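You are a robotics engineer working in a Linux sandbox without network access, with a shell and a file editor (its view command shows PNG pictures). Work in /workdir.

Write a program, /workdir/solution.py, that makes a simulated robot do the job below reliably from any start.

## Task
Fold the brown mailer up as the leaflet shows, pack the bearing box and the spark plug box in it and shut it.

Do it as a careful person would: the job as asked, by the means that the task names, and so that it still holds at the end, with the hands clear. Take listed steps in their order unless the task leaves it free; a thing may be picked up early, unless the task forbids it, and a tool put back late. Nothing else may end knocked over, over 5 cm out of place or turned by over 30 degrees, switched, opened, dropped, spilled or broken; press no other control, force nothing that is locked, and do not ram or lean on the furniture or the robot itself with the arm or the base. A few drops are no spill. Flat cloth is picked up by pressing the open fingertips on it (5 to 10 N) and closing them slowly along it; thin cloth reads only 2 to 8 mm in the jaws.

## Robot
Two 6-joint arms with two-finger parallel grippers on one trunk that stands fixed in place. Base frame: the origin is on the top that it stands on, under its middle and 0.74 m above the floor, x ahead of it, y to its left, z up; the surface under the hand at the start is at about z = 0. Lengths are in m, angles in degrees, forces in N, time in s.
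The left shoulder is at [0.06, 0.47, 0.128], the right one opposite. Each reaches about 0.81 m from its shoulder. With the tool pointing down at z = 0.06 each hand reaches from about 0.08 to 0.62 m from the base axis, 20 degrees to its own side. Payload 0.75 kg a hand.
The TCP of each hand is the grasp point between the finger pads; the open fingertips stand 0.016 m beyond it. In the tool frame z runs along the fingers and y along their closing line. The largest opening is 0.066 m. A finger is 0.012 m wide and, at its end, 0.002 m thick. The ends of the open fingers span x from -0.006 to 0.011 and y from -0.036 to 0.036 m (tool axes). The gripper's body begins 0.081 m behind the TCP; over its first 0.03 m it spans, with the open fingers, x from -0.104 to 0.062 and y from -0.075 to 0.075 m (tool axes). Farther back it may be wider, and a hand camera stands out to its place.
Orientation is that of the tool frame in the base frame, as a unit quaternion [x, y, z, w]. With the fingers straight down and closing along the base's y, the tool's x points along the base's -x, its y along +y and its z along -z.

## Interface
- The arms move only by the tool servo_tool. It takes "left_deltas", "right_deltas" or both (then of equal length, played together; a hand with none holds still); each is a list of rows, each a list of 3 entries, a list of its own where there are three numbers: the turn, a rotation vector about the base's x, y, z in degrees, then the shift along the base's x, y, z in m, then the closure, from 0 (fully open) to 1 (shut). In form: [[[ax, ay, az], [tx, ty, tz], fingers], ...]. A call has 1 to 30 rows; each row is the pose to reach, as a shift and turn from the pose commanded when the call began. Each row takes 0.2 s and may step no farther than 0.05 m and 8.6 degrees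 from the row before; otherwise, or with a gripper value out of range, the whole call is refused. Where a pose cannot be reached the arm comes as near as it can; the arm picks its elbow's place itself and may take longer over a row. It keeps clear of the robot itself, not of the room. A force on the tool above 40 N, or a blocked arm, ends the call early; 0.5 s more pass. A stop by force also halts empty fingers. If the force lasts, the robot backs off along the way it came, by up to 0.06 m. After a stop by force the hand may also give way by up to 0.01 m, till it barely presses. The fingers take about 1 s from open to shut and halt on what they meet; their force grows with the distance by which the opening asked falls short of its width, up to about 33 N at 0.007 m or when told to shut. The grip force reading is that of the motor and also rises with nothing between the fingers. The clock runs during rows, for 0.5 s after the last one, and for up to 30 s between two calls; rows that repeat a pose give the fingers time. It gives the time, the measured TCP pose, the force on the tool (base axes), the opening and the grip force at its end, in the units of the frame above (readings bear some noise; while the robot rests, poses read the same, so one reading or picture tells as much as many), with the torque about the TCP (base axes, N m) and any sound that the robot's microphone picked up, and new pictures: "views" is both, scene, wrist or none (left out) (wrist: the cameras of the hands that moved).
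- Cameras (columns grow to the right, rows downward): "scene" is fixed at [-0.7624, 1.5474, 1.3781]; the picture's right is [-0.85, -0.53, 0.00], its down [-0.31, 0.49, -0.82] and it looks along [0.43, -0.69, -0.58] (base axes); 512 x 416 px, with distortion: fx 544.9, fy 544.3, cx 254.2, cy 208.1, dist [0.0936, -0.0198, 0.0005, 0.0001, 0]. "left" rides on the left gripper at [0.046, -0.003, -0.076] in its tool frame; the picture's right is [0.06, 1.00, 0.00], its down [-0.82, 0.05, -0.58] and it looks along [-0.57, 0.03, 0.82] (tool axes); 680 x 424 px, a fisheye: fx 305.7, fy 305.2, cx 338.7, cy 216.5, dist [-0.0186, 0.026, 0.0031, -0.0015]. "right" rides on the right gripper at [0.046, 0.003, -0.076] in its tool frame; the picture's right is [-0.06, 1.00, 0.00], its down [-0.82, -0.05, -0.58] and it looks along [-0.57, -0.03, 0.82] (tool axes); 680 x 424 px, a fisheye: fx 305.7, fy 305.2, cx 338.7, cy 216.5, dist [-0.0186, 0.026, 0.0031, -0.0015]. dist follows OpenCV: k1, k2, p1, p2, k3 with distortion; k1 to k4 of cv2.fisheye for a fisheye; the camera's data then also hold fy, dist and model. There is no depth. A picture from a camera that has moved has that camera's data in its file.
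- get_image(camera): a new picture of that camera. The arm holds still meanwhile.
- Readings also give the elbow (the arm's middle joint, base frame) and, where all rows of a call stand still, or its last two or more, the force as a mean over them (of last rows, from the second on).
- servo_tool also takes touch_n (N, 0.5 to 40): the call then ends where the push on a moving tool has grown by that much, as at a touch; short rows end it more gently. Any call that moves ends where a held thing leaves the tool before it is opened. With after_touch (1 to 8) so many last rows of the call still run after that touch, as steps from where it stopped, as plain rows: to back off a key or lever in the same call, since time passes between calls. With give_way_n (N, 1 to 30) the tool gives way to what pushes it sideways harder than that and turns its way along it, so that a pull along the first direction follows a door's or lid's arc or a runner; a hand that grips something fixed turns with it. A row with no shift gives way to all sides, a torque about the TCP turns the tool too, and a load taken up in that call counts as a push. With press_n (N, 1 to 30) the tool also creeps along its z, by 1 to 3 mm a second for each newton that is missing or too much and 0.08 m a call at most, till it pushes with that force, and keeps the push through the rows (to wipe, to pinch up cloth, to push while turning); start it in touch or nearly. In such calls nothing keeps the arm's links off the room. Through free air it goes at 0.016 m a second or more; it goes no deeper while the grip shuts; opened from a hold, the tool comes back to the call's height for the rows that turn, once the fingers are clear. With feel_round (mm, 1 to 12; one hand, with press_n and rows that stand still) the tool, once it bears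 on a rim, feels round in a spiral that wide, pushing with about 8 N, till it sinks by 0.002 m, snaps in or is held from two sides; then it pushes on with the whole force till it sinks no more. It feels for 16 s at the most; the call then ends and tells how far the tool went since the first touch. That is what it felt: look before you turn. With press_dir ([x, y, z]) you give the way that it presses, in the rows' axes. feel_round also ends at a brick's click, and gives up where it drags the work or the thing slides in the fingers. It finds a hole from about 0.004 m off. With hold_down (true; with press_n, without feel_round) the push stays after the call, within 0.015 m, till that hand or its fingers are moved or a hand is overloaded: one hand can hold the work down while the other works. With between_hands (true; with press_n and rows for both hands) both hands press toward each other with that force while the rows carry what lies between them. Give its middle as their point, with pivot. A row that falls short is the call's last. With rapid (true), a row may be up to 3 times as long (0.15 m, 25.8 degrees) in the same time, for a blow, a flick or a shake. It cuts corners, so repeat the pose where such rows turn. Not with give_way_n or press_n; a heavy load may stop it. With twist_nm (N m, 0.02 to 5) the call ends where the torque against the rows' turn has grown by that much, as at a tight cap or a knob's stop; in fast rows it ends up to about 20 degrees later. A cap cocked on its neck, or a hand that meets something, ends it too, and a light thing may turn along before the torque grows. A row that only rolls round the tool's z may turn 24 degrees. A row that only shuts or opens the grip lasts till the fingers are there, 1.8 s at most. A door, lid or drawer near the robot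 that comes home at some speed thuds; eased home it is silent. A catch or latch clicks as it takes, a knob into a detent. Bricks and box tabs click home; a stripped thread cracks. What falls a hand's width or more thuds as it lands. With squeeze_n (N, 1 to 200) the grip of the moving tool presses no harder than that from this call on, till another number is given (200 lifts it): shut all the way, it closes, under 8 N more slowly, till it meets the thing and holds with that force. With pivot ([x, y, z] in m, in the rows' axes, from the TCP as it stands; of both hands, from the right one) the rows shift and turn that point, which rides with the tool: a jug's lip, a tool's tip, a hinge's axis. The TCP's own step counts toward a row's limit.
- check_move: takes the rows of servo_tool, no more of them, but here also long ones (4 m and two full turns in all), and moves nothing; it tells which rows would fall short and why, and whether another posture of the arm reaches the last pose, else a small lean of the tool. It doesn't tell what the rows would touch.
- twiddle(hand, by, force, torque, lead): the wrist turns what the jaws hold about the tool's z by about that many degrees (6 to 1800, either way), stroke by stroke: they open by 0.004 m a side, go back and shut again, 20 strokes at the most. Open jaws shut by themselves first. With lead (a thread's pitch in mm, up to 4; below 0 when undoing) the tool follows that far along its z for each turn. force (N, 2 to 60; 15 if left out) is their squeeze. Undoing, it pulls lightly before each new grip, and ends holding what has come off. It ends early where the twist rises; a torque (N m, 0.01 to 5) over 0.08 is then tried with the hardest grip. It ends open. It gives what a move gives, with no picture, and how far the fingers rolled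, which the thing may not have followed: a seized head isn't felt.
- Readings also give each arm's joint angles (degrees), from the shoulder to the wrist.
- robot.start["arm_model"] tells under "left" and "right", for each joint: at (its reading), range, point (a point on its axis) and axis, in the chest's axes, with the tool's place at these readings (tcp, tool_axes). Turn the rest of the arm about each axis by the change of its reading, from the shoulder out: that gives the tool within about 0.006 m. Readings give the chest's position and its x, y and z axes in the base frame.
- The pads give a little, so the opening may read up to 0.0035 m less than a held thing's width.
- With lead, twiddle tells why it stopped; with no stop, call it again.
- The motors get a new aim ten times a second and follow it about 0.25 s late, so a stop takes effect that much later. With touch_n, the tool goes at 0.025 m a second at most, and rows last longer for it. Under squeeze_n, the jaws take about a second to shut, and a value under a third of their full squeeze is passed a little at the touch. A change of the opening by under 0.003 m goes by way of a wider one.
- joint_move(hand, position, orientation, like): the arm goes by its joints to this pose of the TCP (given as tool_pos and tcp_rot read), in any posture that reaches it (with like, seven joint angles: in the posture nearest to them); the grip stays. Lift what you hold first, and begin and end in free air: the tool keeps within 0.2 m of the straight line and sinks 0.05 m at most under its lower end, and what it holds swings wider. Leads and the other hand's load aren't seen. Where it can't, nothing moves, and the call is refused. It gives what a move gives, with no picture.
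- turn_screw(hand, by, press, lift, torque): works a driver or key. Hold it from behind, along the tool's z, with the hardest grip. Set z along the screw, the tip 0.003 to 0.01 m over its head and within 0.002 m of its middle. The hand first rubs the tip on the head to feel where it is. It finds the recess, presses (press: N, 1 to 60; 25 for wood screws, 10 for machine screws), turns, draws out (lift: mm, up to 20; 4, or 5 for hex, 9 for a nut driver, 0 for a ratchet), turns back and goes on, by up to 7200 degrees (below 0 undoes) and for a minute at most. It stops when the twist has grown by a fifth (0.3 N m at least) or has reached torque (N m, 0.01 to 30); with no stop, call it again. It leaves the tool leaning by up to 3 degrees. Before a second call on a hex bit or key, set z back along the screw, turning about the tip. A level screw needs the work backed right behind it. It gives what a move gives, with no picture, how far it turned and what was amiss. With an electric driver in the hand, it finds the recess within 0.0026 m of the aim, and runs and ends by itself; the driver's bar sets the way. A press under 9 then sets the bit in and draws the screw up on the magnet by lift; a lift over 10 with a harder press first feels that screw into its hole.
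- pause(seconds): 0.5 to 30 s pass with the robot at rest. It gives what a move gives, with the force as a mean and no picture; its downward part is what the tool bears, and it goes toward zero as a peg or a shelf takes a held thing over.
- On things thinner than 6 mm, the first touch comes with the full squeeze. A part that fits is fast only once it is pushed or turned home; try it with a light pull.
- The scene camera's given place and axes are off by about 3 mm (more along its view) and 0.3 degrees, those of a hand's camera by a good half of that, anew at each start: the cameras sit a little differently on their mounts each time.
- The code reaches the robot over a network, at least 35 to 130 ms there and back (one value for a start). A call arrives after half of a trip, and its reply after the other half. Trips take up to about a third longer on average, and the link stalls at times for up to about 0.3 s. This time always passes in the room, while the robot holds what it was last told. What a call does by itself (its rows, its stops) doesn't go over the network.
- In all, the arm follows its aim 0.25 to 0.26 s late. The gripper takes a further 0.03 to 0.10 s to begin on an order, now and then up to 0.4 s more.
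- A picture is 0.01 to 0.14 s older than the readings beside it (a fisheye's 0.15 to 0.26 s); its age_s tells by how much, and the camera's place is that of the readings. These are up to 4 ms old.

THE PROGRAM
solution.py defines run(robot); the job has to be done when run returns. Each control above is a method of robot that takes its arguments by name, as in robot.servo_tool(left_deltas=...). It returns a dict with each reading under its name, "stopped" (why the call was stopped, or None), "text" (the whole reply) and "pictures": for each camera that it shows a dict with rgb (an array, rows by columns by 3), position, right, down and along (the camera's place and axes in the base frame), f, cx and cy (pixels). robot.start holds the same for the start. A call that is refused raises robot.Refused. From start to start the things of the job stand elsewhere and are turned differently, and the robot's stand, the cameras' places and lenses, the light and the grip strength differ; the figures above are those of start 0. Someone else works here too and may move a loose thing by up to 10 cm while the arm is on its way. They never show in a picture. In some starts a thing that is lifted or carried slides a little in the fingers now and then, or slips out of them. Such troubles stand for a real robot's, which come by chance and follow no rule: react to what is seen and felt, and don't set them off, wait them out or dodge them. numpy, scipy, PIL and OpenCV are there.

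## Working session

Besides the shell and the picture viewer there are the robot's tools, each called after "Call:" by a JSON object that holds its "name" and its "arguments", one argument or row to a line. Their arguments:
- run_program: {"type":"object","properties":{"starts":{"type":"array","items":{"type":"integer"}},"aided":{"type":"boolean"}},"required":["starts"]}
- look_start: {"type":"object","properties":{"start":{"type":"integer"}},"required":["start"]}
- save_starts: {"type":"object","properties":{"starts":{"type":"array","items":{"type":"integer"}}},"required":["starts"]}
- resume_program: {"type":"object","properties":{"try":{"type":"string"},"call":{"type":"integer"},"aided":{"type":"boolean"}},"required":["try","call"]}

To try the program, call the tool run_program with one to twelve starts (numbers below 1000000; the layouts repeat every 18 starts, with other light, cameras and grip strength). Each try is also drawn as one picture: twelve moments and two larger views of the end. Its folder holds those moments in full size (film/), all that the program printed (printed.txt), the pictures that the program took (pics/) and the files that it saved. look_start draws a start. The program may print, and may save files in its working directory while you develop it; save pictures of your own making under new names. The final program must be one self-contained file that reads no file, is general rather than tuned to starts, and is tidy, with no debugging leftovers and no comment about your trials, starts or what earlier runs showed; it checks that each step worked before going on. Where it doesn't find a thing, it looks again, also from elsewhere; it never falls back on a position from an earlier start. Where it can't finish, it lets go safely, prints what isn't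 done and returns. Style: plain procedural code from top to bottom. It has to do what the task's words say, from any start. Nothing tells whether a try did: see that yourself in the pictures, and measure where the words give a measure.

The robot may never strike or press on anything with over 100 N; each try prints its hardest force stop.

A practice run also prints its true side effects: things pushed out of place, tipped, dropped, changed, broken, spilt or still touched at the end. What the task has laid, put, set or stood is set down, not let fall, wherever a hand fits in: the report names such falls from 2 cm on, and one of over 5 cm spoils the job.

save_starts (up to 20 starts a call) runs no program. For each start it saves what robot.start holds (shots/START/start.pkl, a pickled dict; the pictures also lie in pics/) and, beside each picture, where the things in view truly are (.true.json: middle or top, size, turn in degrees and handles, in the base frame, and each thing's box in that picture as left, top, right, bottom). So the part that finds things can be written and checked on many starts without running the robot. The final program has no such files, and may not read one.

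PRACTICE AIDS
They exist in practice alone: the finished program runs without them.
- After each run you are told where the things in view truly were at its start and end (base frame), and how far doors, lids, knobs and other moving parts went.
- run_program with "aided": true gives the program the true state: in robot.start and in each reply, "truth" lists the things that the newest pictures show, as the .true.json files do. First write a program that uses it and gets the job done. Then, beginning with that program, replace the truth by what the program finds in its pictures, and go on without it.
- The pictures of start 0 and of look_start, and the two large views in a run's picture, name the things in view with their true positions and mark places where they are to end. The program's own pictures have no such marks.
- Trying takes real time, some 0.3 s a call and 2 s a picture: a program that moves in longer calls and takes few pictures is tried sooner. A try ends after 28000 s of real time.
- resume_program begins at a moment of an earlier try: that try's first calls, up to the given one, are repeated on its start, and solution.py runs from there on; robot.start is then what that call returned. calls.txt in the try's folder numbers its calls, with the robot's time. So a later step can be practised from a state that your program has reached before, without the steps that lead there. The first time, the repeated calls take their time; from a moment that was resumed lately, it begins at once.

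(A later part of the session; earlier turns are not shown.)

```bash
cd /workdir; wc -l src/*.py dev/*.py; cat src/50_job.py
```

```text
   311 src/10_motion.py
    50 src/20_mailer.py
   103 src/30_sight.py
   273 src/32_mailer_sight.py
    58 src/33_box_sight.py
    75 src/35_look.py
   156 src/40_hands.py
   599 src/50_job.py
    23 dev/aided.py
     8 dev/c.py
    19 dev/cal_exp.py
    44 dev/cam.py
    28 dev/close_exp.py
     9 dev/dd.py
    43 dev/devlib.py
    49 dev/dry.py
     5 dev/ed.py
    28 dev/exp.py
    54 dev/fast.py
    43 dev/flat.py
    11 dev/k.py
    16 dev/kin.py
    18 dev/main.py
    15 dev/mont.py
     7 dev/off.py
    28 dev/prise_exp.py
    24 dev/rec.py
    65 dev/shut_exp.py
    49 dev/side_exp.py
    18 dev/spy.py
    22 dev/t1.py
     8 dev/t10.py
    25 dev/t11.py
    19 dev/t12.py
    12 dev/t13.py
    19 dev/t14.py
    13 dev/t15.py
    11 dev/t16.py
    15 dev/t17.py
    13 dev/t18.py
     8 dev/t19.py
    29 dev/t2.py
    12 dev/t20.py
    23 dev/t21.py
    19 dev/t22.py
    15 dev/t23.py
    10 dev/t24.py
    23 dev/t25.py
    15 dev/t26.py
    26 dev/t27.py
     8 dev/t28.py
    14 dev/t29.py
    16 dev/t3.py
    12 dev/t30.py
     5 dev/t31.py
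    18 dev/t32.py
    24 dev/t33.py
    16 dev/t34.py
    14 dev/t35.py
     6 dev/t36.py
     8 dev/t37.py
    22 dev/t38.py
    18 dev/t39.py
    13 dev/t4.py
     8 dev/t40.py
    13 dev/t41.py
     8 dev/t42.py
    15 dev/t5.py
     5 dev/t6.py
    16 dev/t7.py
    21 dev/t8.py
     8 dev/t9.py
    78 dev/viz.py
  2932 total


# ---------------------------------------------------------------- moving the blank

SPOTS = [("inner wall", 175, 0), ("inner wall", 205, 0), ("back ear", 118, 85), ("front ear", 118, -85),
         ("lid wing", 108, 180), ("tuck flap", 40, 258), ("front wall", 45, -92)]


def flat_spots():
    """Spots (m) to press on, where card still lies on the bench."""
    frames = panel_frames(S["angles"])
    spots = np.array([apply(frames[flap if flap in frames else f"{hand} {flap}"], (u * SIDE[hand], v, 0))
                      for flap, u, v in SPOTS for hand in HANDS])
    return spots[spots[:, 2] < 8] * (0.001, 0.001, 0)


def facing_away(x, y):
    """The mailer at this place with its lid away from the robot."""
    return frame(turn(-Z * np.pi / 2), (x, y, 0))


def off_by(goal):
    return (np.linalg.norm(apply(goal, MIDDLE) - apply(S["M"], MIDDLE)),
            turn_vector(goal[:3, :3] @ S["M"][:3, :3].T)[2])


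def may_press(hand, points):
    """Whether a hand can press at these points, clear of the mast, its own foot and the other arm."""
    x, y = points[:, 0], -SIDE[hand] * points[:, 1]
    return ((y > np.interp(x, (0.17, 0.22), (0.085, -0.07))) & (-0.02 < x) & (x < 0.33)
            & (np.hypot(x, y) > 0.135) & (np.hypot(x - 0.06, y - 0.47) > 0.235))


def slide_blank(goal):
    """One stroke toward goal, with a fingertip of each hand pressed on the blank."""
    distance, angle = off_by(goal)
    steps = [(t, 0) for t in np.linspace(0, 1, int(distance / 0.008) + 2)]
    steps += [(1, t) for t in np.linspace(0, 1, int(abs(angle) / 0.04) + 2)]
    begin, end = apply(S["M"], MIDDLE), apply(goal, MIDDLE)
    way = []
    for shift, swing in steps:
        R = turn(Z * angle * swing * 1.05) @ S["M"][:3, :3]
        way.append(frame(R, begin + (end - begin) * shift * 1.05 - R @ MIDDLE))
    options = []
    for left, right in permutations(np.array([apply(T, flat_spots()) for T in way]).swapaxes(0, 1), 2):
        fine = may_press("left", left) & may_press("right", right) & (left[:, 1] - right[:, 1] > 0.16)
        options.append(([*fine, False].index(False), -abs(np.linalg.norm(left[0] - right[0]) - 0.34), left, right))
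    count, _, *tracks = max(options, key=lambda option: option[:2], default=(0, 0))
    if count < 2:
        raise Failed("the blank lies where the hands cannot move it")
    tracks = dict(zip(HANDS, tracks))

    def over(hand, k, height):
        return tip_at(Z * height, pointing(hand, 12, 0, 100), base=frame(goal[:3, :3], tracks[hand][k]))

    def go(rows, height, step, force=0):
        play({hand: fill(hand, [(over(hand, k, height), -Z * force) for k in rows], step) for hand in HANDS})

    play({hand: route(hand, over(hand, 0, 60), 0.0) for hand in HANDS})
    go([0], 11, 0.012)
    go([0], CARD, 0.003, 6)
    go(range(count), CARD, 0.02, 6)
    go([count - 1], 15, 0.004)
    go([count - 1], 60, 0.02)
    S["M"] = way[count - 1]
    look()


def place(x, y):
    goal = facing_away(x, y)
    for _ in range(9):
        distance, angle = off_by(goal)
        if distance < 0.015 and abs(angle) < np.radians(5):
            return
        slide_blank(goal)
    raise Failed("the blank does not come to its place")


# ---------------------------------------------------------------- front and back walls, ears

def prise_up(hand, flap, edge, out, R, push, height):
    """Push a finger against the cut edge of flat card and lift it by friction, so that this flap turns.
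    The finger springs forward if it has slipped off; then it feels for the edge at another height."""
    lever = np.subtract(edge, PANELS[flap][1]) @ PANELS[flap][2]

    def at(rise, beyond, up=0, inward=0):
        T = panel_frames({flap: np.degrees(np.arcsin(rise / lever))})[flap]
        return pushing(finger_at(apply(T, [*edge, 0] + out * (beyond + 1)), R, out, 0.06), Z * up - out * inward)

    travel(hand, raised(at(0, 7)[0], 70), 0.06)
    for down in (2, 2, 1, 3, 1, 4):
        move(hand, raised(at(0, 7)[0], 7), step=0.012)
        settle(hand)
        move(hand, at(0, 7, -down), at(0, 0, -down, 2), at(0, 0, -down, push), step=0.002)
        touching = miss(hand)
        move(hand, at(11, 0, 2, push), step=0.002)
        ahead, sprung = -1000 * np.array([miss(hand), miss(hand) - touching]) @ S["M"][:3, :3] @ out
        if ahead < 0.62 * push and sprung < 4:
            move(hand, at(height, 0, 3, 7), step=0.002, rest=3)
            move(hand, at(height, 0), at(height, 14), step=0.006)
            return
        move(hand, at(11, 0), at(11, 7), step=0.008)
    raise Failed(f"the {flap} does not lift")


def reach_under(hand, flap, panel, edge, out, camera, pitch, push, height):
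    """Slide a finger along the bench to under the edge of a panel that hangs on this flap. Flat card is prised up first."""
    def at(beyond, z):
        return finger_at([*edge, z] + out * beyond, facing(out, 38, camera, pitch), out, 0.06)

    if apply(flap_frame(panel, {}), [*edge, 0])[2] < 0.7 * height:
        prise_up(hand, flap, edge, out, facing(out, 5, camera, pitch), push, height)
    else:
        travel(hand, at(20, 70), 0.06)
    move(hand, at(20, 10), step=0.012)
    settle(hand)
    move(hand, at(16, 4), at(-18, 4), step=0.005)


def start_back_wall():
    """Lift the lid by a corner, so that the blank can go farther out without meeting anything."""
    place(0.11, 0.05)
    hold_down("left", (8, 13, CARD), pointing("left", 19, -27, -88), 14)
    edge, out = (98, 216.5), unit([0.33, 0.944, 0])
    R, spot = facing(out, 40, X), np.add(edge, -24 * out[:2])

    def at(wall, lid, force):
        return finger_stop("lid", spot, {"back wall": wall, "lid": lid}, R, out, 0.064, force)

    reach_under("right", "back wall", "lid", edge, out, X, 0, 12, 20)
    move("right", *[at(wall, 17, 3) for wall in (0, 15, 30, 45, 60, 70)], step=0.006)
    wait(5)
    move("right", at(50, 13, 1), at(30, 9, 0), step=0.008)
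    step_away("right", out - 0.3 * Z, 40)
    move("right", raised(S["right"]["goal"], 60))
    let_go("left")
    look({"back wall": 30, "lid": 14})


def raise_front_wall():
    place(0.21, 0.07)
    hold_down("right", (-48, 27, CARD), pointing("right", 24, 16, 96))
    edge, R = (-76, -119.5), facing(-Y, 38, -X, -10)

    def at(wall, force, depth=18):
        return hook_stop("front wall", edge, -Y, {"front wall": wall}, R, force, depth)

    begin = S["angles"]["front wall"]
    if begin < 30:
        reach_under("left", "front wall", "front wall", edge, -Y, -X, -10, 15, 27)
    else:
        travel("left", backed(at(begin - 15, 0)[0], 60), 0.03)
        move("left", at(begin - 15, 0), step=0.01)
    move("left", *[at(wall, 8) for wall in (40, 65, 90, 120, 150) if wall > begin], step=0.005)
    wait(12)
    move("left", at(120, 4), at(90, 0), at(65, 0), step=0.008)
    move("left", backed(S["left"]["goal"], 70))
    let_go("right")
    look({"front wall": 84})


def raise_back_wall():
    place(0.21, 0.07)
    hold_flat_side("right")
    upright, slanted = pointing("left", 20, 28, 86), pointing("left", 12, 32, 86)

    def drag(wall, lid, force, behind=8):
        T = flap_frame("lid", {"back wall": wall, "lid": lid})
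        way = upright[:, 2] if upright[:, 2] @ T[:3, 2] < 0 else T[:3, :3] @ unit([0.33, -0.944, 0])
        return pushing(tip_at(apply(T, [-104, 215, 0]) + way * 20 + Y * behind, upright, -Y), -Y * force)

    def on_lid(wall, lid, spot, R, force):
        return push_stop("lid", spot, {"back wall": wall, "lid": lid}, R, force)

    def on_wall(wall, force):
        return push_stop("back wall", (0, 110), {"back wall": wall}, slanted, force)

    wall, lid = S["angles"]["back wall"], S["angles"]["lid"]
    begin = drag(wall, lid, 0, 20)
    travel("left", backed(begin[0], 50), 0.0)
    move("left", begin, step=0.01)
    move("left", drag(wall + 2, lid + 8, 2), drag(max(wall + 4, 55), 26, 2), on_lid(80, 26, (-85, 190), upright, 2),
         on_lid(95, 18, (-50, 140), slanted, 3), on_wall(105, 5), on_wall(125, 5), on_wall(150, 7), step=0.007)
    wait(12)
    move("left", on_wall(130, 4), on_wall(110, 2), on_wall(90, 0), on_wall(70, 0), step=0.008)
    move("left", backed(S["left"]["goal"], 70))
    step_away("left", [-1, 0, 0.4], 170)
    let_go("right")
    look({"back wall": 86, "lid": 13})


def fold_ear(hand, end):
    place(0.25, 0)
    s, ear, wall = SIDE[hand], f"{hand} {end} ear", end + " wall"
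    hold_base(other(hand))
    first, last = np.array(((52, 20, 89), (53, -24, 89)) if end == "back" else ((52, -15, 120), (48, 15, 80)))
    begin, spot = S["angles"][ear], (127 * s, 74 if end == "back" else -74)

    def at(angle, force, off=0):
        R = pointing(hand, *first + (last - first) * np.clip((angle + 7) / 160, 0, 1))
        standing = np.interp(angle - begin, (0, 35), (S["angles"][wall], 85))
        return push_stop(ear, spot, {ear: angle, wall: standing}, R, force, off)

    travel(hand, backed(at(begin, 0, 14)[0], 70), 0.0)
    move(hand, at(begin, 0, 14), step=0.012)
    move(hand, *[at(angle, 3) for angle in np.linspace(begin + 7, 151, 11)], step=0.006)
    wait(5)
    move(hand, at(130, 1.5), at(110, 0), at(90, 0), at(72, 0), step=0.008)
    move(hand, backed(S[hand]["goal"], 80))
    let_go(other(hand))
    look({ear: 87, wall: 73})


def erect_front_wall(hand):
    """Folding the ears presses a wall outward: stand it up again."""
    hold_base(other(hand))
    poses = [push_stop("front wall", (75 * SIDE[hand], -100), {"front wall": angle}, pointing(hand, 12, -32, -80), 0)[0]
             for angle in np.linspace(min(S["angles"]["front wall"], 75) - 20, 93, 4)]
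    travel(hand, backed(poses[0], 70), 0.0)
    move(hand, poses[0], step=0.012)
    move(hand, *poses[1:-1], pushing(poses[-1], Y * 3), step=0.005, rest=15)
    move(hand, *poses[::-1], step=0.008)
    travel(hand, backed(poses[0], 70))
    let_go(other(hand))
    look({"front wall": 86})


def erect_back_wall(hand):
    """Take the lid by its foot to stand the wall up, and lean it back so that its wings are out of the sides' way."""
    hold_base(other(hand))

    def at(wall, lid):
        return flap_grasp(hand, "lid", (71 * SIDE[hand], 137), {"back wall": wall, "lid": lid}, 68)

    begin = at(S["angles"]["back wall"], S["angles"]["lid"])
    travel(hand, backed(begin, 105), 0.04)
    move(hand, begin, step=0.012)
    settle(hand)
    move(hand, begin, opening=0.001, rest=4)
    move(hand, pushing(at(93, -15), -Y * 4), step=0.003, rest=12)
    move(hand, at(89, -9), step=0.004, opening=0.008)
    move(hand, at(89, -9), opening=0.04, rest=3)
    move(hand, backed(at(89, -9), 105), step=0.015)
    let_go(other(hand))
    look({"back wall": 87, "lid": -6})


# ---------------------------------------------------------------- side walls

def locked(hand):
    return hand + " outer wall" in S["fast"]


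def hold_for_side(holder):
    if locked(holder):
        hold_wall(holder)
    else:
        hold_base(holder)


def release_for_side(holder):
    if locked(holder):
        release_wall(holder)
    else:
        let_go(holder)


def raise_side(hand):
    s, flap, edge = SIDE[hand], hand + " inner wall", (224.5 * SIDE[hand], 0)
    hold_for_side(other(hand))
    reach_under(hand, hand + " outer wall", flap, edge, s * X, -Y, 5, 15, 20)

    def at(outer, depth, force):
        changes = side_angles(hand, outer, 0.06 * outer, 0.06 * outer)
        return hook_stop(flap, edge, s * X, changes, facing(s * X, 38, -Y, 5), force, depth)

    move(hand, at(16, 24, 2), at(35, 24, 3), at(55, 24, 3), at(72, 28, 3), at(88, 32, 3), step=0.006)
    wait(4)
    move(hand, at(72, 28, 1), at(55, 24, 0), at(38, 20, 0), step=0.008)
    move(hand, backed(S[hand]["goal"], 50), raised(backed(S[hand]["goal"], 80), 30), step=0.015)
    release_for_side(other(hand))
    look(side_angles(hand, 49, 2, 2))


def roll_side(hand):
    """With the inner of the open fingers, stand the side up and roll it over the ears."""
    s, flap = SIDE[hand], hand + " inner wall"

    def at(u, z, lean, pitch, force):
        return pushing(finger_at((s * u, -15, z), facing(s * X, lean, Y, pitch), -s * X, 0.04), -s * X * force)

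    def on(top, inner, depth, force):
        return finger_stop(flap, (s * (163.2 + depth), -15), side_angles(hand, 90, top, inner),
                           facing(s * X, 15, Y, 12), -s * X, 0.04, force, 1)

    travel(hand, at(200, 120, 0, 0, 0)[0], 0.04)
    move(hand, at(200, 80, 0, 0, 0), at(150, 82, 5, 5, 2), at(105, 85, 12, 10, 3), step=0.008)
    for stop in (on(10, 30, 17, 6), on(20, 35, 17, 12), on(40, 35, 17, 13), on(65, 35, 17, 13), on(92, 35, 17, 13)):
        move(hand, stop, step=0.003)
    wait(3)
    move(hand, on(88, 42, 30, 7), on(88, 50, 38, 6), step=0.003)
    move(hand, (*wall_stop(hand, -15, 25, 12, 0, 15, 0.033, 96), 0.033), step=0.003, rest=2)


def pinch_side(hand):
    """Shut the fingers low on the doubled wall, which draws its inner half upright."""
    def at(z, lean, opening):
        return (*wall_stop(hand, -15, z, 8, 3, lean, opening, 96), opening)

    move(hand, at(21, 8, 0.034), at(14, 0, 0.034), step=0.003)
    for lean, opening in ((-3, 0.026), (-4, 0.02), (-4, 0.015), (-2, 0.011)):
        move(hand, at(14, lean, opening), step=0.003, rest=2)
    move(hand, wall_stop(hand, -15, 14, 8), opening=0.022, rest=3)


def press_tabs_home(hand):
    """Pinch the doubled wall and push it down till both tabs have clicked into their slots."""
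    high, low = wall_stop(hand, -15, 30, 8)[0], wall_stop(hand, -15, 26, 8)[0]
    for opening in (0.008, 0.007, 0.006, 0.007, 0.008):
        move(hand, high, step=0.005)
        move(hand, high, opening=opening, rest=4)
        move(hand, pushing(high, -Z * 10), pushing(low, -Z * 18), step=0.001, rest=3)
        move(hand, where(hand), step=0.004)
        move(hand, S[hand]["goal"], opening=0.022, rest=4)
        if S["clicks"] >= 2:
            break
    move(hand, high, opening=0.045, rest=3)
    move(hand, raised(high, 90), step=0.012)


def lock_side(hand):
    s, holder = SIDE[hand], other(hand)
    bend(hand + " outer wall", 25, raise_side, hand)
    for _ in range(2):                         # leaning walls would put the ears' corners in the way
        if S["angles"]["front wall"] < 83:
            erect_front_wall(holder)
        if S["angles"]["back wall"] < 83 or S["angles"]["lid"] > 6:
            erect_back_wall(holder)
    hold_for_side(holder)
    S["clicks"] = 0
    roll_side(hand)
    if not locked(holder):
        let_go(holder, 60)
        step_away(holder, [-s, -0.25, 0.1], 110)
        hold_flat_side(holder)
    pinch_side(hand)
    press_tabs_home(hand)
    release_for_side(holder)
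    look(side_angles(hand, 90, 82, 97))
    if S["angles"][hand + " outer wall"] > 75:   # it would have sprung back
        S["fast"].update(side_angles(hand, 90, 82, 98), **{f"{hand} {end} ear": 90 for end in ("front", "back")})
        S["angles"].update(S["fast"])


# ---------------------------------------------------------------- the two boxes

def box_grasp(T, pitch=12):
    """The grasp of a box that lies at T, with the camera toward the box's x."""
    return tip_at(Z * 4, facing(Y, 0, X, pitch), base=T)


def in_mailer(T):
    return np.abs(apply(inverse(S["M"]), T[:3, 3])[:2] / (0.09, 0.06)).max() < 1


def pick_up(name):
    """Grasp a box where it is seen from close by, and give the hand that has it."""
    size = BOXES[name]
    for _ in range(4):
        T = S[name]
        hand = HANDS[int(T[1, 3] < 0)]
        camera = S["M"][:3, 1] if in_mailer(T) else S[hand]["points"][0] - T[:3, 3]
        turns = np.radians(np.arange(0, 360, 90 if size[0] == size[1] else 180))
        pose = box_grasp(max((T @ frame(turn(Z * a)) for a in turns), key=lambda T: T[:3, 0] @ camera))
        travel(hand, above(hand, pose, 100), OPEN_WIDTH, rest=1)
        look_at_box(name, hand)
        if np.linalg.norm(S[name][:3, 3] - T[:3, 3]) < 0.002 and abs(S[name][:3, 0] @ T[:3, 1]) < 0.05:
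            break
    move(hand, backed(pose, 28), step=0.015, opening=min(size[1] + 0.02, OPEN_WIDTH))
    settle(hand)
    move(hand, pose, step=0.005, touch_n=25)
    if miss(hand)[2] > 0.008:
        raise Failed(f"the fingers came down on the {name}")
    move(hand, pose, opening=size[1] - 0.008, rest=5)
    if abs(S[hand]["opening"] - size[1] + 0.001) > 0.004:
        raise Failed(f"the {name} is not between the fingers")
    return hand


def carry(name, goal_for, height):
    """Pick a box up, carry it at this height (mm) and set it down where goal_for puts it for the hand that has it."""
    hand = pick_up(name)
    begin, goal = S[hand]["goal"], goal_for(hand)
    end = box_grasp(goal)
    move(hand, backed(begin, 16), above(hand, begin, height), step=0.012, carrying=True)
    if in_mailer(goal) and not in_mailer(begin):
        travel(hand, box_grasp(S["M"] @ frame(turn(Z * np.pi / 2), (0.19 * SIDE[hand], -0.03, height / 1000))), carrying=True)
    travel(hand, backed(end, height), carrying=True)
    move(hand, backed(end, 10), step=0.01, carrying=True)
    move(hand, end, (end, -Z * 3), step=0.003, carrying=True)
    move(hand, end, opening=BOXES[name][1] + 0.01, rest=4)
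    move(hand, backed(end, 100), step=0.012)
    S[name] = goal
    move(hand, S[hand]["goal"], opening=OPEN_WIDTH, rest=3)
    look_at_box(name, hand)


def out_of_the_way(name):
    x, y, _ = box_corners(name, S[name]).T
    return (np.abs(y) > np.interp(x, (0, 0.08), (0.24, 0.295))).all()


def put_aside(name):
    carry(name, lambda hand: frame(turn(Z * np.pi), (0.21, -0.345 * SIDE[hand], 0)), 16)


def packed(name):
    u, v, _ = 1000 * apply(inverse(S["M"]), box_corners(name, S[name])).T
    return np.abs(u).max() < 76 and v.min() > -47 and v.max() < 60


def pack(name):
    def slot(hand):
        there = [apply(inverse(S["M"]), S[box][:3, 3])[0] for box in BOXES if box != name and packed(box)]
        u = (-np.sign(there[0]) if there else SIDE[hand]) * (0.048 - BOXES[name][1] / 2)
        return S["M"] @ frame(turn(Z * np.pi / 2), (u, 0.004, CARD / 1000))

    carry(name, slot, 90)
    look()


# ---------------------------------------------------------------- the lid

def bend_wing(hand):
    """Turn a wing between loosely shut fingers, which spares the lid's own crease."""
    wing, angles = hand + " lid wing", S["angles"]
    hold_wall(other(hand))

    def at(angle):
        lid = np.interp(angle - angles[wing], (0, 30), (angles["lid"], 84 - angles["back wall"]))
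        return flap_grasp(hand, wing, (112 * SIDE[hand], 183), {"lid": lid, wing: angle}, 30)

    begin = at(angles[wing])
    travel(hand, backed(begin, 70), 0.04)
    move(hand, begin, step=0.012)
    settle(hand)
    move(hand, begin, opening=0.004, rest=4)
    move(hand, *[at(angle) for angle in np.linspace(angles[wing], 115, 8)], step=0.01)
    wait(3)
    move(hand, at(95), at(80), at(65), step=0.01, opening=0.012)
    move(hand, at(65), opening=0.03, rest=2)
    move(hand, backed(at(65), 70), step=0.015)
    release_wall(other(hand))
    look({wing: 63, "lid": 10}, spot=(0, 30, 90))


def flatten_wing(hand):
    """Push a half-bent wing on and pinch it against the lid, so that it stays square."""
    s, wing, R = SIDE[hand], hand + " lid wing", pointing(hand, 55, 5, 0)
    hold_wall(other(hand))

    def at(angle, force=3, off=3):
        return finger_stop(wing, (120 * s, 175), {wing: angle}, R, -Y, 0.064, force, off)

    def pinch(opening):
        return finger_stop("lid", (46 * s, 172), {}, R, Y, opening, 0, 1)

    begin = S["angles"][wing]
    travel(hand, backed(at(begin, 0, 18)[0], 70), 0.064)
    move(hand, at(begin, 0, 18), step=0.012)
    move(hand, *[at(angle) for angle in np.linspace(begin, 125, 5)], step=0.006)
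    move(hand, pinch(0.045), pinch(0.016), step=0.003, rest=4)
    wait(5)
    move(hand, pinch(0.064), step=0.005, rest=3)
    move(hand, backed(S[hand]["goal"], 90), step=0.012)
    release_wall(other(hand))
    look({wing: 95, "lid": 12}, spot=(0, 30, 90))


def hold_rim():
    hold_down("right", (91, -8, 66), pointing("right", 45, 0, 0), opening=0.06)


def bend_tuck():
    angles = S["angles"]
    hold_rim()

    def at(angle):
        lid = np.interp(angle - angles["tuck flap"], (0, 60), (angles["lid"], 87 - angles["back wall"]))
        return flap_grasp("left", "tuck flap", (-20, 247), {"lid": lid, "tuck flap": angle}, 15)

    begin = at(angles["tuck flap"])
    travel("left", backed(begin, 70), 0.04)
    move("left", begin, step=0.012)
    settle("left")
    move("left", begin, opening=0.004, rest=4)
    move("left", *[at(angle) for angle in np.linspace(angles["tuck flap"], 100, 8)], step=0.01)
    wait(5)
    move("left", at(85), at(70), at(55), step=0.01, opening=0.012)
    move("left", at(55), opening=0.03, rest=2)
    move("left", backed(at(55), 60), step=0.015)
    let_go("right")
    look({"tuck flap": 47, "lid": 11}, spot=(0, 30, 110))


def lid_gap():
    """By how many degrees the lid stands open."""
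    return 180 - S["angles"]["back wall"] - S["angles"]["lid"]


def shut_lid():
    """One finger keeps the tuck flap bent and leads it behind the front wall; the other then presses the lid down."""
    hold_rim()
    level, gap, tuck = 180 - S["angles"]["back wall"], lid_gap(), S["angles"]["tuck flap"]
    hooked = 100 + np.clip(S["angles"]["back wall"] + S["angles"]["front wall"] - 170, 0, 10)

    def leaning(front):
        return turn(X * np.radians(max(front, -25))) @ pointing("left", 25, 0, 0)

    def on_tuck(gap, tuck, force=3.3, depth=38, slant=45, off=2):
        return finger_stop("tuck flap", (20, 229.2 + depth), {"lid": level - gap, "tuck flap": tuck},
                           leaning(slant - gap), -Y, 0.056, force, off)

    def on_lid(gap, front, force):
        return finger_stop("lid", (20, 184), {"lid": level - gap}, leaning(front), Y, 0.062, force, 2)

    begin = on_tuck(gap, tuck, 0, 44, 55, 18)
    travel("left", raised(begin[0], 40), 0.056)
    move("left", begin, step=0.012)
    settle("left")
    move("left", on_tuck(gap - 3, tuck + 15, 2, 44, 52), on_tuck(gap - 11, max(80, tuck + 20), 3.3, 42, 48), step=0.004)
    for gap in np.linspace(max(gap - 15, 26), 20, 5):
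        move("left", on_tuck(gap, hooked), step=0.005)
    move("left", on_lid(16, 15, 4), on_lid(8, 5, 6), on_lid(0, 0, 8), on_lid(-1, 0, 12), step=0.004)
    wait(3)
    move("left", on_lid(0, 0, 0), step=0.005)
    move("left", backed(S["left"]["goal"], 90), step=0.012)
    let_go("right")
    look({"lid": level, "tuck flap": 84})


# ---------------------------------------------------------------- the job

def carry_out(what, done, step, *arguments):
    """Do a step till it is seen to be done."""
    for _ in range(4):
        if done():
            return
        try:
            step(*arguments)
        except Failed as trouble:
            print(f"{what}: {trouble}")
            withdraw()
            look_again()
    if not done():
        raise Failed(what)


def bend(flap, least, step, *arguments):
    parent, family = PANELS[flap][0], [flap]
    for name in FLAPS:
        family += [name] * (PANELS[name][0] in family and "ear" not in name and "wing" not in name)
    S["worked"] = [parent] * (parent != "base") + family
    carry_out(f"fold the {flap}", lambda: S["angles"][flap] >= least, step, *arguments)


def do_job():
    calibrate()
    find_boxes()
    for name in BOXES:
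        carry_out(f"move the {name} aside", lambda: out_of_the_way(name), put_aside, name)
    carry_out("turn the blank round", lambda: abs(off_by(facing_away(0.11, 0.05))[1]) < 0.25 and off_by(facing_away(0.13, 0.02))[0] < 0.07,
              place, 0.13, 0)
    bend("back wall", 20, start_back_wall)
    bend("front wall", 72, raise_front_wall)
    bend("back wall", 72, raise_back_wall)
    for hand in ("right", "left"):
        for end in ("back", "front"):
            bend(f"{hand} {end} ear", 72, fold_ear, hand, end)
    for hand in ("right", "left"):
        carry_out(f"lock the {hand} side", lambda: locked(hand), lock_side, hand)
    for name in BOXES:
        carry_out(f"pack the {name}", lambda: packed(name), pack, name)
    for hand in ("right", "left"):
        bend(hand + " lid wing", 45, bend_wing, hand)
        bend(hand + " lid wing", 84, flatten_wing, hand)
    bend("tuck flap", 38, bend_tuck)
    carry_out("shut the lid", lambda: lid_gap() < 6, shut_lid)


def run(robot):
    set_up_arms(robot)
    S.update(angles=dict.fromkeys(FLAPS, 0.0), fast={}, worked=[])
    try:
        do_job()
        print("The mailer is folded, packed and shut.")
    except Failed as trouble:
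        withdraw()
        print("Not done, with all that follows it:", trouble)
```

```bash
cd /workdir; cat src/10_motion.py src/20_mailer.py src/40_hands.py
```

```text
import re
from functools import partial
from itertools import permutations

import numpy as np
import cv2
from scipy.optimize import minimize
from scipy.spatial.transform import Rotation

HANDS = ("left", "right")
JOINTS = [0, 1, 3, 4, 5, 6]                    # the third listed joint is rigid
FRICTION = np.radians([0.1, 0.7, 0.52, 0.2, 0.26, 0.2])      # half width of each joint's dead band
SOFTNESS = np.radians([0.37, 0.33, 0.23, 0.65, 0.65, 0.65])    # how far each joint gives for 1 N m
SAG = 0.35                                     # the share of its weight that an arm leaves to its joints' springs
OPEN_WIDTH = 0.066
TIP = 0.016                                    # fingertips beyond the TCP
X, Y, Z = np.eye(3)

S = {}                                         # what is known of the robot and the mailer


class Failed(Exception):
    """A step of the job could not be done."""


# ---------------------------------------------------------------- geometry

def unit(v):
    v = np.asarray(v, float)
    return v / np.linalg.norm(v)


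def turn(vector):
    return cv2.Rodrigues(np.asarray(vector, float))[0]


def turn_vector(R):
    return Rotation.from_matrix(R).as_rotvec()


def frame(R=np.eye(3), p=(0, 0, 0)):
    T = np.eye(4)
    T[:3, :3], T[:3, 3] = R, p
    return T


def inverse(T):
    return frame(T[:3, :3].T, -T[:3, :3].T @ T[:3, 3])


def apply(T, points):
    return np.asarray(points, float) @ T[:3, :3].T + T[:3, 3]


def hinge(axis, point, angle):
    R = turn(np.asarray(axis) * angle)
    return frame(R, point - R @ point)


def nudge(six):
    return frame(turn(six[:3]), six[3:])


def blend(A, B, t):
    """The pose part of the way from A to B, with the fingertips on a straight line."""
    R = turn(turn_vector(B[:3, :3] @ A[:3, :3].T) * t) @ A[:3, :3]
    tip = (1 - t) * apply(A, Z * TIP) + t * apply(B, Z * TIP)
    return frame(R, tip - R @ Z * TIP)


# ---------------------------------------------------------------- the arms

def forward(arm, q):
    """The tool's pose at joint angles q, and the joints' points and axes."""
    T, points, axes = np.eye(4), [], []
    for axis, point, angle in zip(arm["axes"], arm["points"], q - arm["at"]):
        points.append(apply(T, point))
        axes.append(T[:3, :3] @ axis)
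        T = T @ hinge(axis, point, angle)
    return T @ arm["tool"], np.array(points), np.array(axes)


def jacobian(T, points, axes):
    return np.vstack([np.cross(axes, T[:3, 3] - points).T, axes.T])


def weight_torques(T, points, axes):
    torques = np.zeros(6)
    for mass, place, count in ((0.8, 0.33 * points[1] + 0.67 * points[2], 2),
                               (0.75, 0.45 * points[2] + 0.55 * points[4], 3), (0.8, apply(T, -0.11 * Z), 6)):
        torques[:count] += (np.cross(axes, place - points) @ Z)[:count] * -9.81 * mass
    return torques


def solve_joints(arm, goal, q, calm=0.0):
    """Joint angles near q for the pose goal, and by how much (m) they miss it.
    With calm, the tool leans a little off rather than spin the forearm where the wrist is straight."""
    weight, begin = np.array([1, 1, 1, 0.1, 0.1, 0.1]), q
    stay = np.diag([0, 0, 0, calm, 0, 0]) ** 2
    tip = frame(p=Z * TIP)
    for _ in range(40):
        T, points, axes = forward(arm, q)
        T = T @ tip
        error = np.r_[(goal @ tip)[:3, 3] - T[:3, 3], turn_vector(goal[:3, :3] @ T[:3, :3].T)] * weight
        J = jacobian(T, points, axes) * weight[:, None]
        step = np.linalg.solve(J.T @ J + stay + 1e-6 * np.eye(6), J.T @ error + stay @ (begin - q))
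        if np.abs(step).max() < 2e-5:
            break
        q = np.clip(q + step * min(1, 0.3 / np.abs(step).max()), *arm["limits"])
    return q, max(np.linalg.norm(error[:3]), np.linalg.norm(error[3:]) / 4)


def read_pose(reply, hand):
    return frame(Rotation.from_quat(reply[hand + "_tcp_rot"]).as_matrix(), reply[hand + "_tool_pos"])


def camera_pose(picture):
    axes = np.column_stack([picture["right"], picture["down"], picture["along"]])
    return frame(Rotation.from_matrix(axes).as_matrix(), picture["position"])


def note_reading(reply):
    """Keep each arm's joint angles, and in free air the aim that they lag behind, which the force tells."""
    S["clicks"] = S.get("clicks", 0) + str(reply.get("heard")).count("click")
    S["reply"] = reply
    for hand in HANDS:
        arm = S[hand]
        q = np.radians(reply[hand + "_joint angles"])[JOINTS]
        arm["q"] = q = (q + solve_joints(arm, read_pose(reply, hand), q)[0]) / 2
        T, points, axes = forward(arm, q)
        torques = np.cross(axes, points[4] - points) @ reply[hand + "_contact_force"]
        torques[3:] = axes[3:] @ reply[hand + "_wrist_torque"]
        if not arm["touching"] and (np.abs(SOFTNESS * torques)[1:3] < 1.6 * FRICTION[1:3]).all():
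            arm["readings"] += 1
            seen = q - SOFTNESS * (torques + SAG * weight_torques(T, points, axes))
            arm["aim"] = arm["aim"] + (seen - arm["aim"]) / min(arm["readings"], 7)
        arm["opening"] = reply[hand + "_opening"]


def set_up_arms(robot):
    S["robot"] = robot
    chest = np.array(robot.start["chest position"])
    for hand in HANDS:
        model = robot.start["arm_model"][hand]
        tool = Rotation.from_matrix(np.array(model["tool_axes"]).T).as_matrix()
        limits = np.radians(model["range"])[JOINTS]
        limits[1, 0] = np.radians(-30)          # farther back the elbow may meet a wall
        picture = robot.start["pictures"][hand]
        S[hand] = dict(mount=inverse(read_pose(robot.start, hand)) @ camera_pose(picture),
                       at=np.radians(model["at"])[JOINTS], points=np.array(model["point"])[JOINTS] + chest,
                       axes=np.array([unit(model["axis"][j]) for j in JOINTS]),
                       tool=frame(tool, model["tcp"] + chest), limits=(limits[:, 0] + 0.02, limits[:, 1] - 0.02),
                       offset=np.zeros(6), asked=OPEN_WIDTH, touching=False, readings=0, balance=balance_for(picture["rgb"]),
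                       aim=np.radians(model["at"])[JOINTS])
    note_reading(robot.start)
    for hand in HANDS:
        start_afresh(hand)


def where(hand):
    """The tool's true pose: the read joint angles with their calibrated offsets."""
    arm = S[hand]
    return forward(arm, arm["q"] + arm["offset"])[0]


def start_afresh(hand):
    S[hand].update(goal=where(hand), force=np.zeros(3), wanted=S[hand]["q"], sprung=np.zeros(6))


def plan_rows(hand, path):
    """Joint aims that bring the fingertips along a path, each with the number of the point that it serves.
    The aims lead by the joints' dead bands and by as much as the joints give under the force."""
    arm = S[hand]
    q, sprung, lead, aims = arm["wanted"], arm["sprung"], np.zeros(6), []
    for pose, force, _ in path:
        before = q + sprung
        true_q, short = solve_joints(arm, pose, q + arm["offset"], calm=0.015)
        if short > 0.004:
            raise Failed(f"the {hand} hand cannot reach {pose[:3, 3].round(3)}")
        T, points, axes = forward(arm, true_q)
        sag = SOFTNESS * SAG * weight_torques(T, points, axes)
        q, sprung = true_q - arm["offset"], SOFTNESS * (np.cross(axes, apply(pose, Z * TIP) - points) @ force)
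        pace = np.clip((q + sprung - before) / 0.0012, -1, 1)
        lead += np.abs(pace) * (np.sign(pace) * FRICTION - lead)
        aims.append(q + sprung - sag + lead)
    rows = [(arm["aim"], 0)]
    for number, aim in enumerate(aims + [aims[-1], aims[-1] - lead]):
        step = inverse(forward(arm, rows[-1][0])[0]) @ forward(arm, aim)[0]
        count = int(max(np.linalg.norm(step[:3, 3]) / 0.046, np.linalg.norm(turn_vector(step[:3, :3])) / 0.142)) + 1
        rows += [(between, min(number, len(path) - 1)) for between in np.linspace(rows[-1][0], aim, count + 1)[1:]]
    return rows[1:], dict(goal=pose, force=force, wanted=q, sprung=sprung)


def deltas_for(hand, path, rows):
    """The rows of one call, as servo_tool takes them. The fingers are only told of changes that they follow directly."""
    arm, deltas = S[hand], []
    begin = forward(arm, arm["aim"])[0]
    for arm["aim"], number in rows:
        if abs(path[number][2] - arm["asked"]) > 0.0032 or number == len(path) - 1:
            arm["asked"] = path[number][2]
        T = forward(arm, arm["aim"])[0]
        deltas.append([np.degrees(turn_vector(T[:3, :3] @ begin[:3, :3].T)).tolist(), (T[:3, 3] - begin[:3, 3]).tolist(),
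                       float(np.clip(1 - arm["asked"] / OPEN_WIDTH, 0, 1))])
    return deltas


def take_up_again(moved):
    """A stop makes both arms slack. Start from where they are, and let a hand that held the work press again."""
    holds = {hand: (S[hand]["goal"], S[hand]["force"]) for hand in HANDS if hand not in moved and S[hand]["force"].any()}
    for hand in HANDS:
        S[hand].update(aim=S[hand]["q"], readings=0)
        start_afresh(hand)
    for hand, hold in holds.items():
        move(hand, hold)


def play(paths, carrying=False, rest=0, **options):
    """Play the path of each hand in paths, one row for each of its points.
    Card that slides out from between the fingers stops a call; unless a thing is carried, the path goes on."""
    plans = {hand: plan_rows(hand, path) for hand, path in paths.items()}
    count = max(len(rows) for rows, _ in plans.values()) + rest
    padded = {hand: rows + rows[-1:] * (count - len(rows)) for hand, (rows, _) in plans.items()}
    for part in np.array_split(np.arange(count), int(np.ceil(count / 30))):
        deltas = {hand + "_deltas": deltas_for(hand, paths[hand], [padded[hand][k] for k in part]) for hand in paths}
        for hand, path in paths.items():
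            S[hand]["touching"] = carrying or path[padded[hand][part[-1]][1]][1].any()
        try:
            reply = S["robot"].servo_tool(**deltas, **{"views": "none", **options})
        except S["robot"].Refused as refusal:
            take_up_again(paths)
            raise Failed(str(refusal))
        note_reading(reply)
        trouble = reply["stopped"] or next((f"{key}: {reply[key]}" for key in reply if "out of reach" in key), None)
        if trouble:
            take_up_again(paths)
            if "left the tool" not in trouble or carrying:
                raise Failed(trouble)
            row = min(part[0] + int(re.search(r"row (\d+)", trouble).group(1)), count - 1)
            remains = {hand: fill(hand, path[padded[hand][row][1]:], 0.025) for hand, path in paths.items()}
            return play(remains, rest=rest, **options)
    for hand, (_, end) in plans.items():
        S[hand].update(end)


def fill(hand, stops, step, opening=None):
    """A path through stops, spaced by about step (m) or a matching turn.
    A stop is a pose, with the force that the fingertips exert there and the opening if these are given."""
    last, path = (S[hand]["goal"], S[hand]["force"], S[hand]["asked"] if opening is None else opening), []
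    for stop in stops:
        stop = stop if isinstance(stop, tuple) else (stop, np.zeros(3))
        stop = (*stop, last[2])[:3]
        shift = np.linalg.norm(apply(stop[0], Z * TIP) - apply(last[0], Z * TIP))
        angle = np.degrees(np.linalg.norm(turn_vector(stop[0][:3, :3] @ last[0][:3, :3].T)))
        count = int(max(shift / step, angle / min(7.5, 2 + 300 * step), np.linalg.norm(stop[1] - last[1]) / 3) + 0.999) or 1
        path += [(blend(last[0], stop[0], t), last[1] * (1 - t) + stop[1] * t, last[2] * (1 - t) + stop[2] * t)
                 for t in np.arange(1, count + 1) / count]
        last = stop
    return path


def move(hand, *stops, step=0.025, opening=None, **options):
    play({hand: fill(hand, stops, step, opening)}, **options)


def posture(hand, pose):
    """The true joint angles for a pose with the elbow and the wrist bent the usual way."""
    arm = S[hand]
    bearing = (pose[:3, 3] - arm["points"][0])[:2]
    home = (arm["tool"][:3, 3] - arm["points"][0])[:2]
    swing = (np.arctan2(*bearing[::-1]) - np.arctan2(*home[::-1])) * arm["axes"][0][2] + arm["at"][0]
    found = [solve_joints(arm, pose, np.array([swing, 0.3, 1.9, 0, 0.8, roll])) for roll in (0, -2.1, 2.1)]
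    return min(found, key=lambda option: option[1] + 0.002 * (option[0][4] < 0) + 1e-4 * abs(option[0][3]))


def route(hand, pose, opening=None):
    """A path to a pose through free air, on which every joint turns evenly."""
    arm = S[hand]
    begin, (end, short) = arm["wanted"] + arm["offset"], posture(hand, pose)
    if short > 0.002:
        raise Failed(f"the {hand} hand cannot reach {pose[:3, 3].round(3)}")
    ways = np.linspace(begin, end, int(np.abs((end - begin) / (0.07, 0.07, 0.07, 0.09, 0.09, 0.11)).max()) + 2)
    return fill(hand, [forward(arm, q)[0] for q in ways[1:]], 0.04, opening)


def travel(hand, pose, opening=None, **options):
    play({hand: route(hand, pose, opening)}, **options)


def wait(seconds):
    note_reading(S["robot"].pause(seconds=seconds))


def miss(hand):
    """Where the fingertips are, from where they should be."""
    return apply(where(hand), Z * TIP) - apply(S[hand]["goal"], Z * TIP)


def settle(hand, **options):
    for _ in range(2):
        if np.linalg.norm(miss(hand)) < 0.0015:
            break
        S[hand]["wanted"] = S[hand]["q"]
        move(hand, S[hand]["goal"], **options)


def tool_pose(point, along, camera_side, grasp=(0, 0, TIP)):
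    """The tool pointing along, its camera toward camera_side, and its point grasp at point."""
    z = unit(along)
    x = unit(camera_side - z * np.dot(camera_side, z))
    R = np.column_stack([x, np.cross(z, x), z])
    return frame(R, point - R @ grasp)


# ---------------------------------------------------------------- the mailer's shape
# Mailer frame (mm): origin under the middle of the base, u (x) to its right, v (y) toward the lid.

CARD = 3.0
MIDDLE = np.array([0, 0.04, 0])                # of the flat blank, in m
SIDE = {"left": -1, "right": 1}


def mirrored(half):
    return half + [(-u, v) for u, v in half[::-1] if u]


def list_panels():
    """name: (parent, a point on the crease, the way out from the crease, outline when flat)."""
    panels = {
        "base": (None, (0, 0), (1, 0), mirrored([(93.3, -56.5), (93.3, 56.5)])),
        "front wall": ("base", (0, -56.5), (0, -1),
                       mirrored([(0, -109.5), (7, -112.5), (10, -119.5), (90, -119.5), (90, -56.5)])),
        "back wall": ("base", (0, 56.5), (0, 1), mirrored([(90, 56.5), (90, 119.6)])),
        "lid": ("back wall", (0, 119.6), (0, 1), mirrored([(82.1, 119.6), (82.1, 229.2)])),
        "tuck flap": ("lid", (0, 229.2), (0, 1),
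                      mirrored([(77.5, 229.2), (77.5, 266), (75, 276), (68, 283), (58, 285.8)]))}
    ear = [(90, 59.5), (142.5, 60), (142.5, 101), (115.5, 116), (90, 117.5)]
    wing = [(82.1, 121), (86, 121), (95, 124), (108, 133), (122, 149), (136.5, 171), (136.5, 203), (82.1, 222)]
    inner = [(163.2, 54), (224.5, 51), (224.5, 41), (227, 39), (227, 21), (224.5, 19)]
    for side, s in SIDE.items():
        for name, parent, crease, outline in (
                ("front ear", "front wall", 90, [(u, -v) for u, v in ear]),
                ("back ear", "back wall", 90, ear),
                ("lid wing", "lid", 82.1, wing),
                ("outer wall", "base", 93.3, [(93.3, -58), (156.3, -58), (156.3, 58), (93.3, 58)]),
                ("wall top", side + " outer wall", 156.3, [(156.3, -55), (163.2, -54), (163.2, 54), (156.3, 55)]),
                ("inner wall", side + " wall top", 163.2, [(u, -v) for u, v in inner] + inner[::-1])):
            panels[side + " " + name] = (parent, (s * crease, 0), (s, 0), [(s * u, v) for u, v in outline][::s])
    return panels


PANELS = list_panels()


def panel_frames(angles):
    """For each panel, the move (mm) from its place in the flat blank to its place at these angles (degrees)."""
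    frames = {}
    for name, (parent, point, out, _) in PANELS.items():
        axis = np.array([out[1], -out[0], 0.0])
        bend = hinge(axis, np.array([*point, CARD / 2]), np.radians(angles.get(name, 0)))
        frames[name] = frames[parent] @ bend if parent else np.eye(4)
    return frames


# ---------------------------------------------------------------- poses about the mailer (mm, degrees, its frame)

def other(hand):
    return HANDS[hand == "left"]


def pointing(hand, out, back, camera):
    """A tool pointing down whose body leans to the hand's own side and to the back.
    Its camera stands at a bearing from that side toward the back."""
    s, bearing = SIDE[hand], np.radians(camera)
    along = [-s * np.tan(np.radians(out)), -np.tan(np.radians(back)), -1]
    return tool_pose(np.zeros(3), along, np.array([s * np.cos(bearing), np.sin(bearing), 0]))[:3, :3]


def facing(out, lean, camera, pitch=0):
    """A tool pointing down whose fingers close along out. It leans toward out and pitches away from its camera."""
    across = np.cross(Z, out)
    R = tool_pose(np.zeros(3), -out * np.tan(np.radians(lean)) - Z, across * np.sign(across @ camera))[:3, :3]
    return R @ turn(Y * np.radians(pitch))


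def tip_at(point, R, toward=-Z, opening=0.0, base=None):
    """The pose whose fingertips reach just to this point in the direction toward."""
    half = np.array([5.75, opening * 500 + 2, 0])
    middle = np.asarray(point, float) - toward * (np.abs(toward @ R) @ half)
    return (S["M"] if base is None else base) @ frame(R, (middle - R @ [2.75, 0, 1000 * TIP]) / 1000)


def finger_at(point, R, side, opening):
    """The pose that has the end of the finger on this side at the point."""
    end = [2.75, np.sign(side @ R[:, 1]) * (opening * 500 + 1), 1000 * TIP]
    return S["M"] @ frame(R, (np.asarray(point, float) - R @ end) / 1000)


def backed(pose, by):
    return pose @ frame(p=-Z * by / 1000)


def above(hand, pose, height):
    """This far (mm) back from a pose, and not so near the arm's own foot that the elbow must lean back."""
    pose = backed(pose, height)
    away = (pose[:3, 3] - S[hand]["points"][0]) * (1, 1, 0)
    return frame(p=unit(away) * max(0, 0.19 - np.linalg.norm(away)) * height / 100) @ pose


def raised(pose, by):
    return frame(p=Z * by / 1000) @ pose


def pushing(pose, force):
    """A stop at which the fingertips exert this force (N)."""
    return pose, S["M"][:3, :3] @ force


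def flap_frame(flap, changes):
    """Where a flap lies when these angles differ from those last seen."""
    return panel_frames({**S["angles"], **changes})[flap]


def side_angles(hand, outer, top, inner):
    return {hand + " outer wall": outer, hand + " wall top": top, hand + " inner wall": inner}


def push_stop(flap, spot, changes, R, force, off=0):
    """The stop at which the shut fingertips push on a spot of a flap's outer face, or stand off it."""
    T = flap_frame(flap, changes)
    return pushing(tip_at(apply(T, [*spot, -off]), R, T[:3, 2]), T[:3, 2] * force)


def finger_stop(flap, spot, changes, R, side, opening, force, off=0):
    """The stop at which one of the open fingers pushes on a spot of a flap's outer face, or stands off it."""
    T = flap_frame(flap, changes)
    return (*pushing(finger_at(apply(T, [*spot, -off]), R, side, opening), T[:3, 2] * force), opening)


def hook_stop(flap, edge, out, changes, R, force, depth=18):
    """The stop at which a finger reaches so deep under a flap's edge: on its pad, or with its end on the face."""
    T = flap_frame(flap, changes)
    way = R[:, 2] if R[:, 2] @ T[:3, 2] < 0 else T[:3, :3] @ -out
    return (*pushing(finger_at(apply(T, [*edge, 0]) + way * depth, R, out, 0.03), T[:3, 2] * force), 0.03)


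def wall_stop(hand, v, z, pitch, force=0, lean=0, opening=0.0095, u=94.8):
    """The stop at which the fingers straddle a side wall, the outer one at u, and press downward."""
    s = SIDE[hand]
    return pushing(finger_at((s * u, v, z), facing(s * X, lean, Y, pitch), s * X, opening), -Z * force)


def flap_grasp(hand, flap, spot, changes, slant):
    """The pose that has a flap of the lid between the fingers, which point toward the lid's crease and inward."""
    s, slant, T = SIDE[hand], np.radians(slant), flap_frame(flap, changes)
    R = T[:3, :3] @ tool_pose(np.zeros(3), [-s * np.sin(slant), -np.cos(slant), 0], s * X)[:3, :3]
    return S["M"] @ frame(R, (apply(T, [*spot, CARD / 2]) - R @ [2.75, 0, 1000 * TIP]) / 1000)


# ---------------------------------------------------------------- holding the mailer and letting go

def hold_down(hand, point, R, force=18, opening=0.0):
    pose = tip_at(point, R, opening=opening)
    travel(hand, backed(pose, 100), opening)
    move(hand, backed(pose, 10), step=0.015)
    settle(hand)
    move(hand, pose, pushing(pose, -Z * force), step=0.003)


def hold_base(hand):
    hold_down(hand, (27 * SIDE[hand], 2, CARD), pointing(hand, 19, -18, 98))


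def hold_flat_side(hand):
    hold_down(hand, (150 * SIDE[hand], 0, CARD), pointing(hand, 44, 0, 0), opening=0.064)


def let_go(hand, by=100):
    pose = S[hand]["goal"]
    play({hand: fill(hand, [pose, raised(pose, 8)], 0.004)})
    move(hand, backed(raised(pose, 8), by), step=0.02)


def hold_wall(hand):
    """Pinch this hand's finished side wall and press it on the bench."""
    pose = wall_stop(hand, -25, 44, 16)[0]
    travel(hand, raised(pose, 76), 0.04)
    move(hand, pose, step=0.012)
    settle(hand)
    move(hand, pose, opening=0.0, rest=4)
    move(hand, pushing(pose, -Z * 10), step=0.003)


def release_wall(hand):
    pose = S[hand]["goal"]
    move(hand, pose)
    move(hand, pose, opening=0.035, rest=4)
    move(hand, raised(pose, 75), step=0.015)


def step_away(hand, way, by):
    move(hand, frame(p=S["M"][:3, :3] @ unit(way) * by / 1000) @ S[hand]["goal"], step=0.008)


def withdraw():
    """Slacken both hands, part their fingers and draw them back out of the work."""
    for hand in HANDS:
        start_afresh(hand)
    for hand in HANDS:
        for way in (partial(above, hand), raised):
            pose = raised(S[hand]["goal"], 4)
            try:
                move(hand, pose, step=0.002, opening=S[hand]["opening"])
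                move(hand, pose, opening=min(max(S[hand]["opening"] + 0.01, 0.025), OPEN_WIDTH), rest=3)
                move(hand, way(pose, 110 if pose[2, 3] < 0.16 else 50 * (pose[2, 3] < 0.22)), step=0.012)
                break
            except Failed as trouble:
                print("drawing back:", trouble)
```

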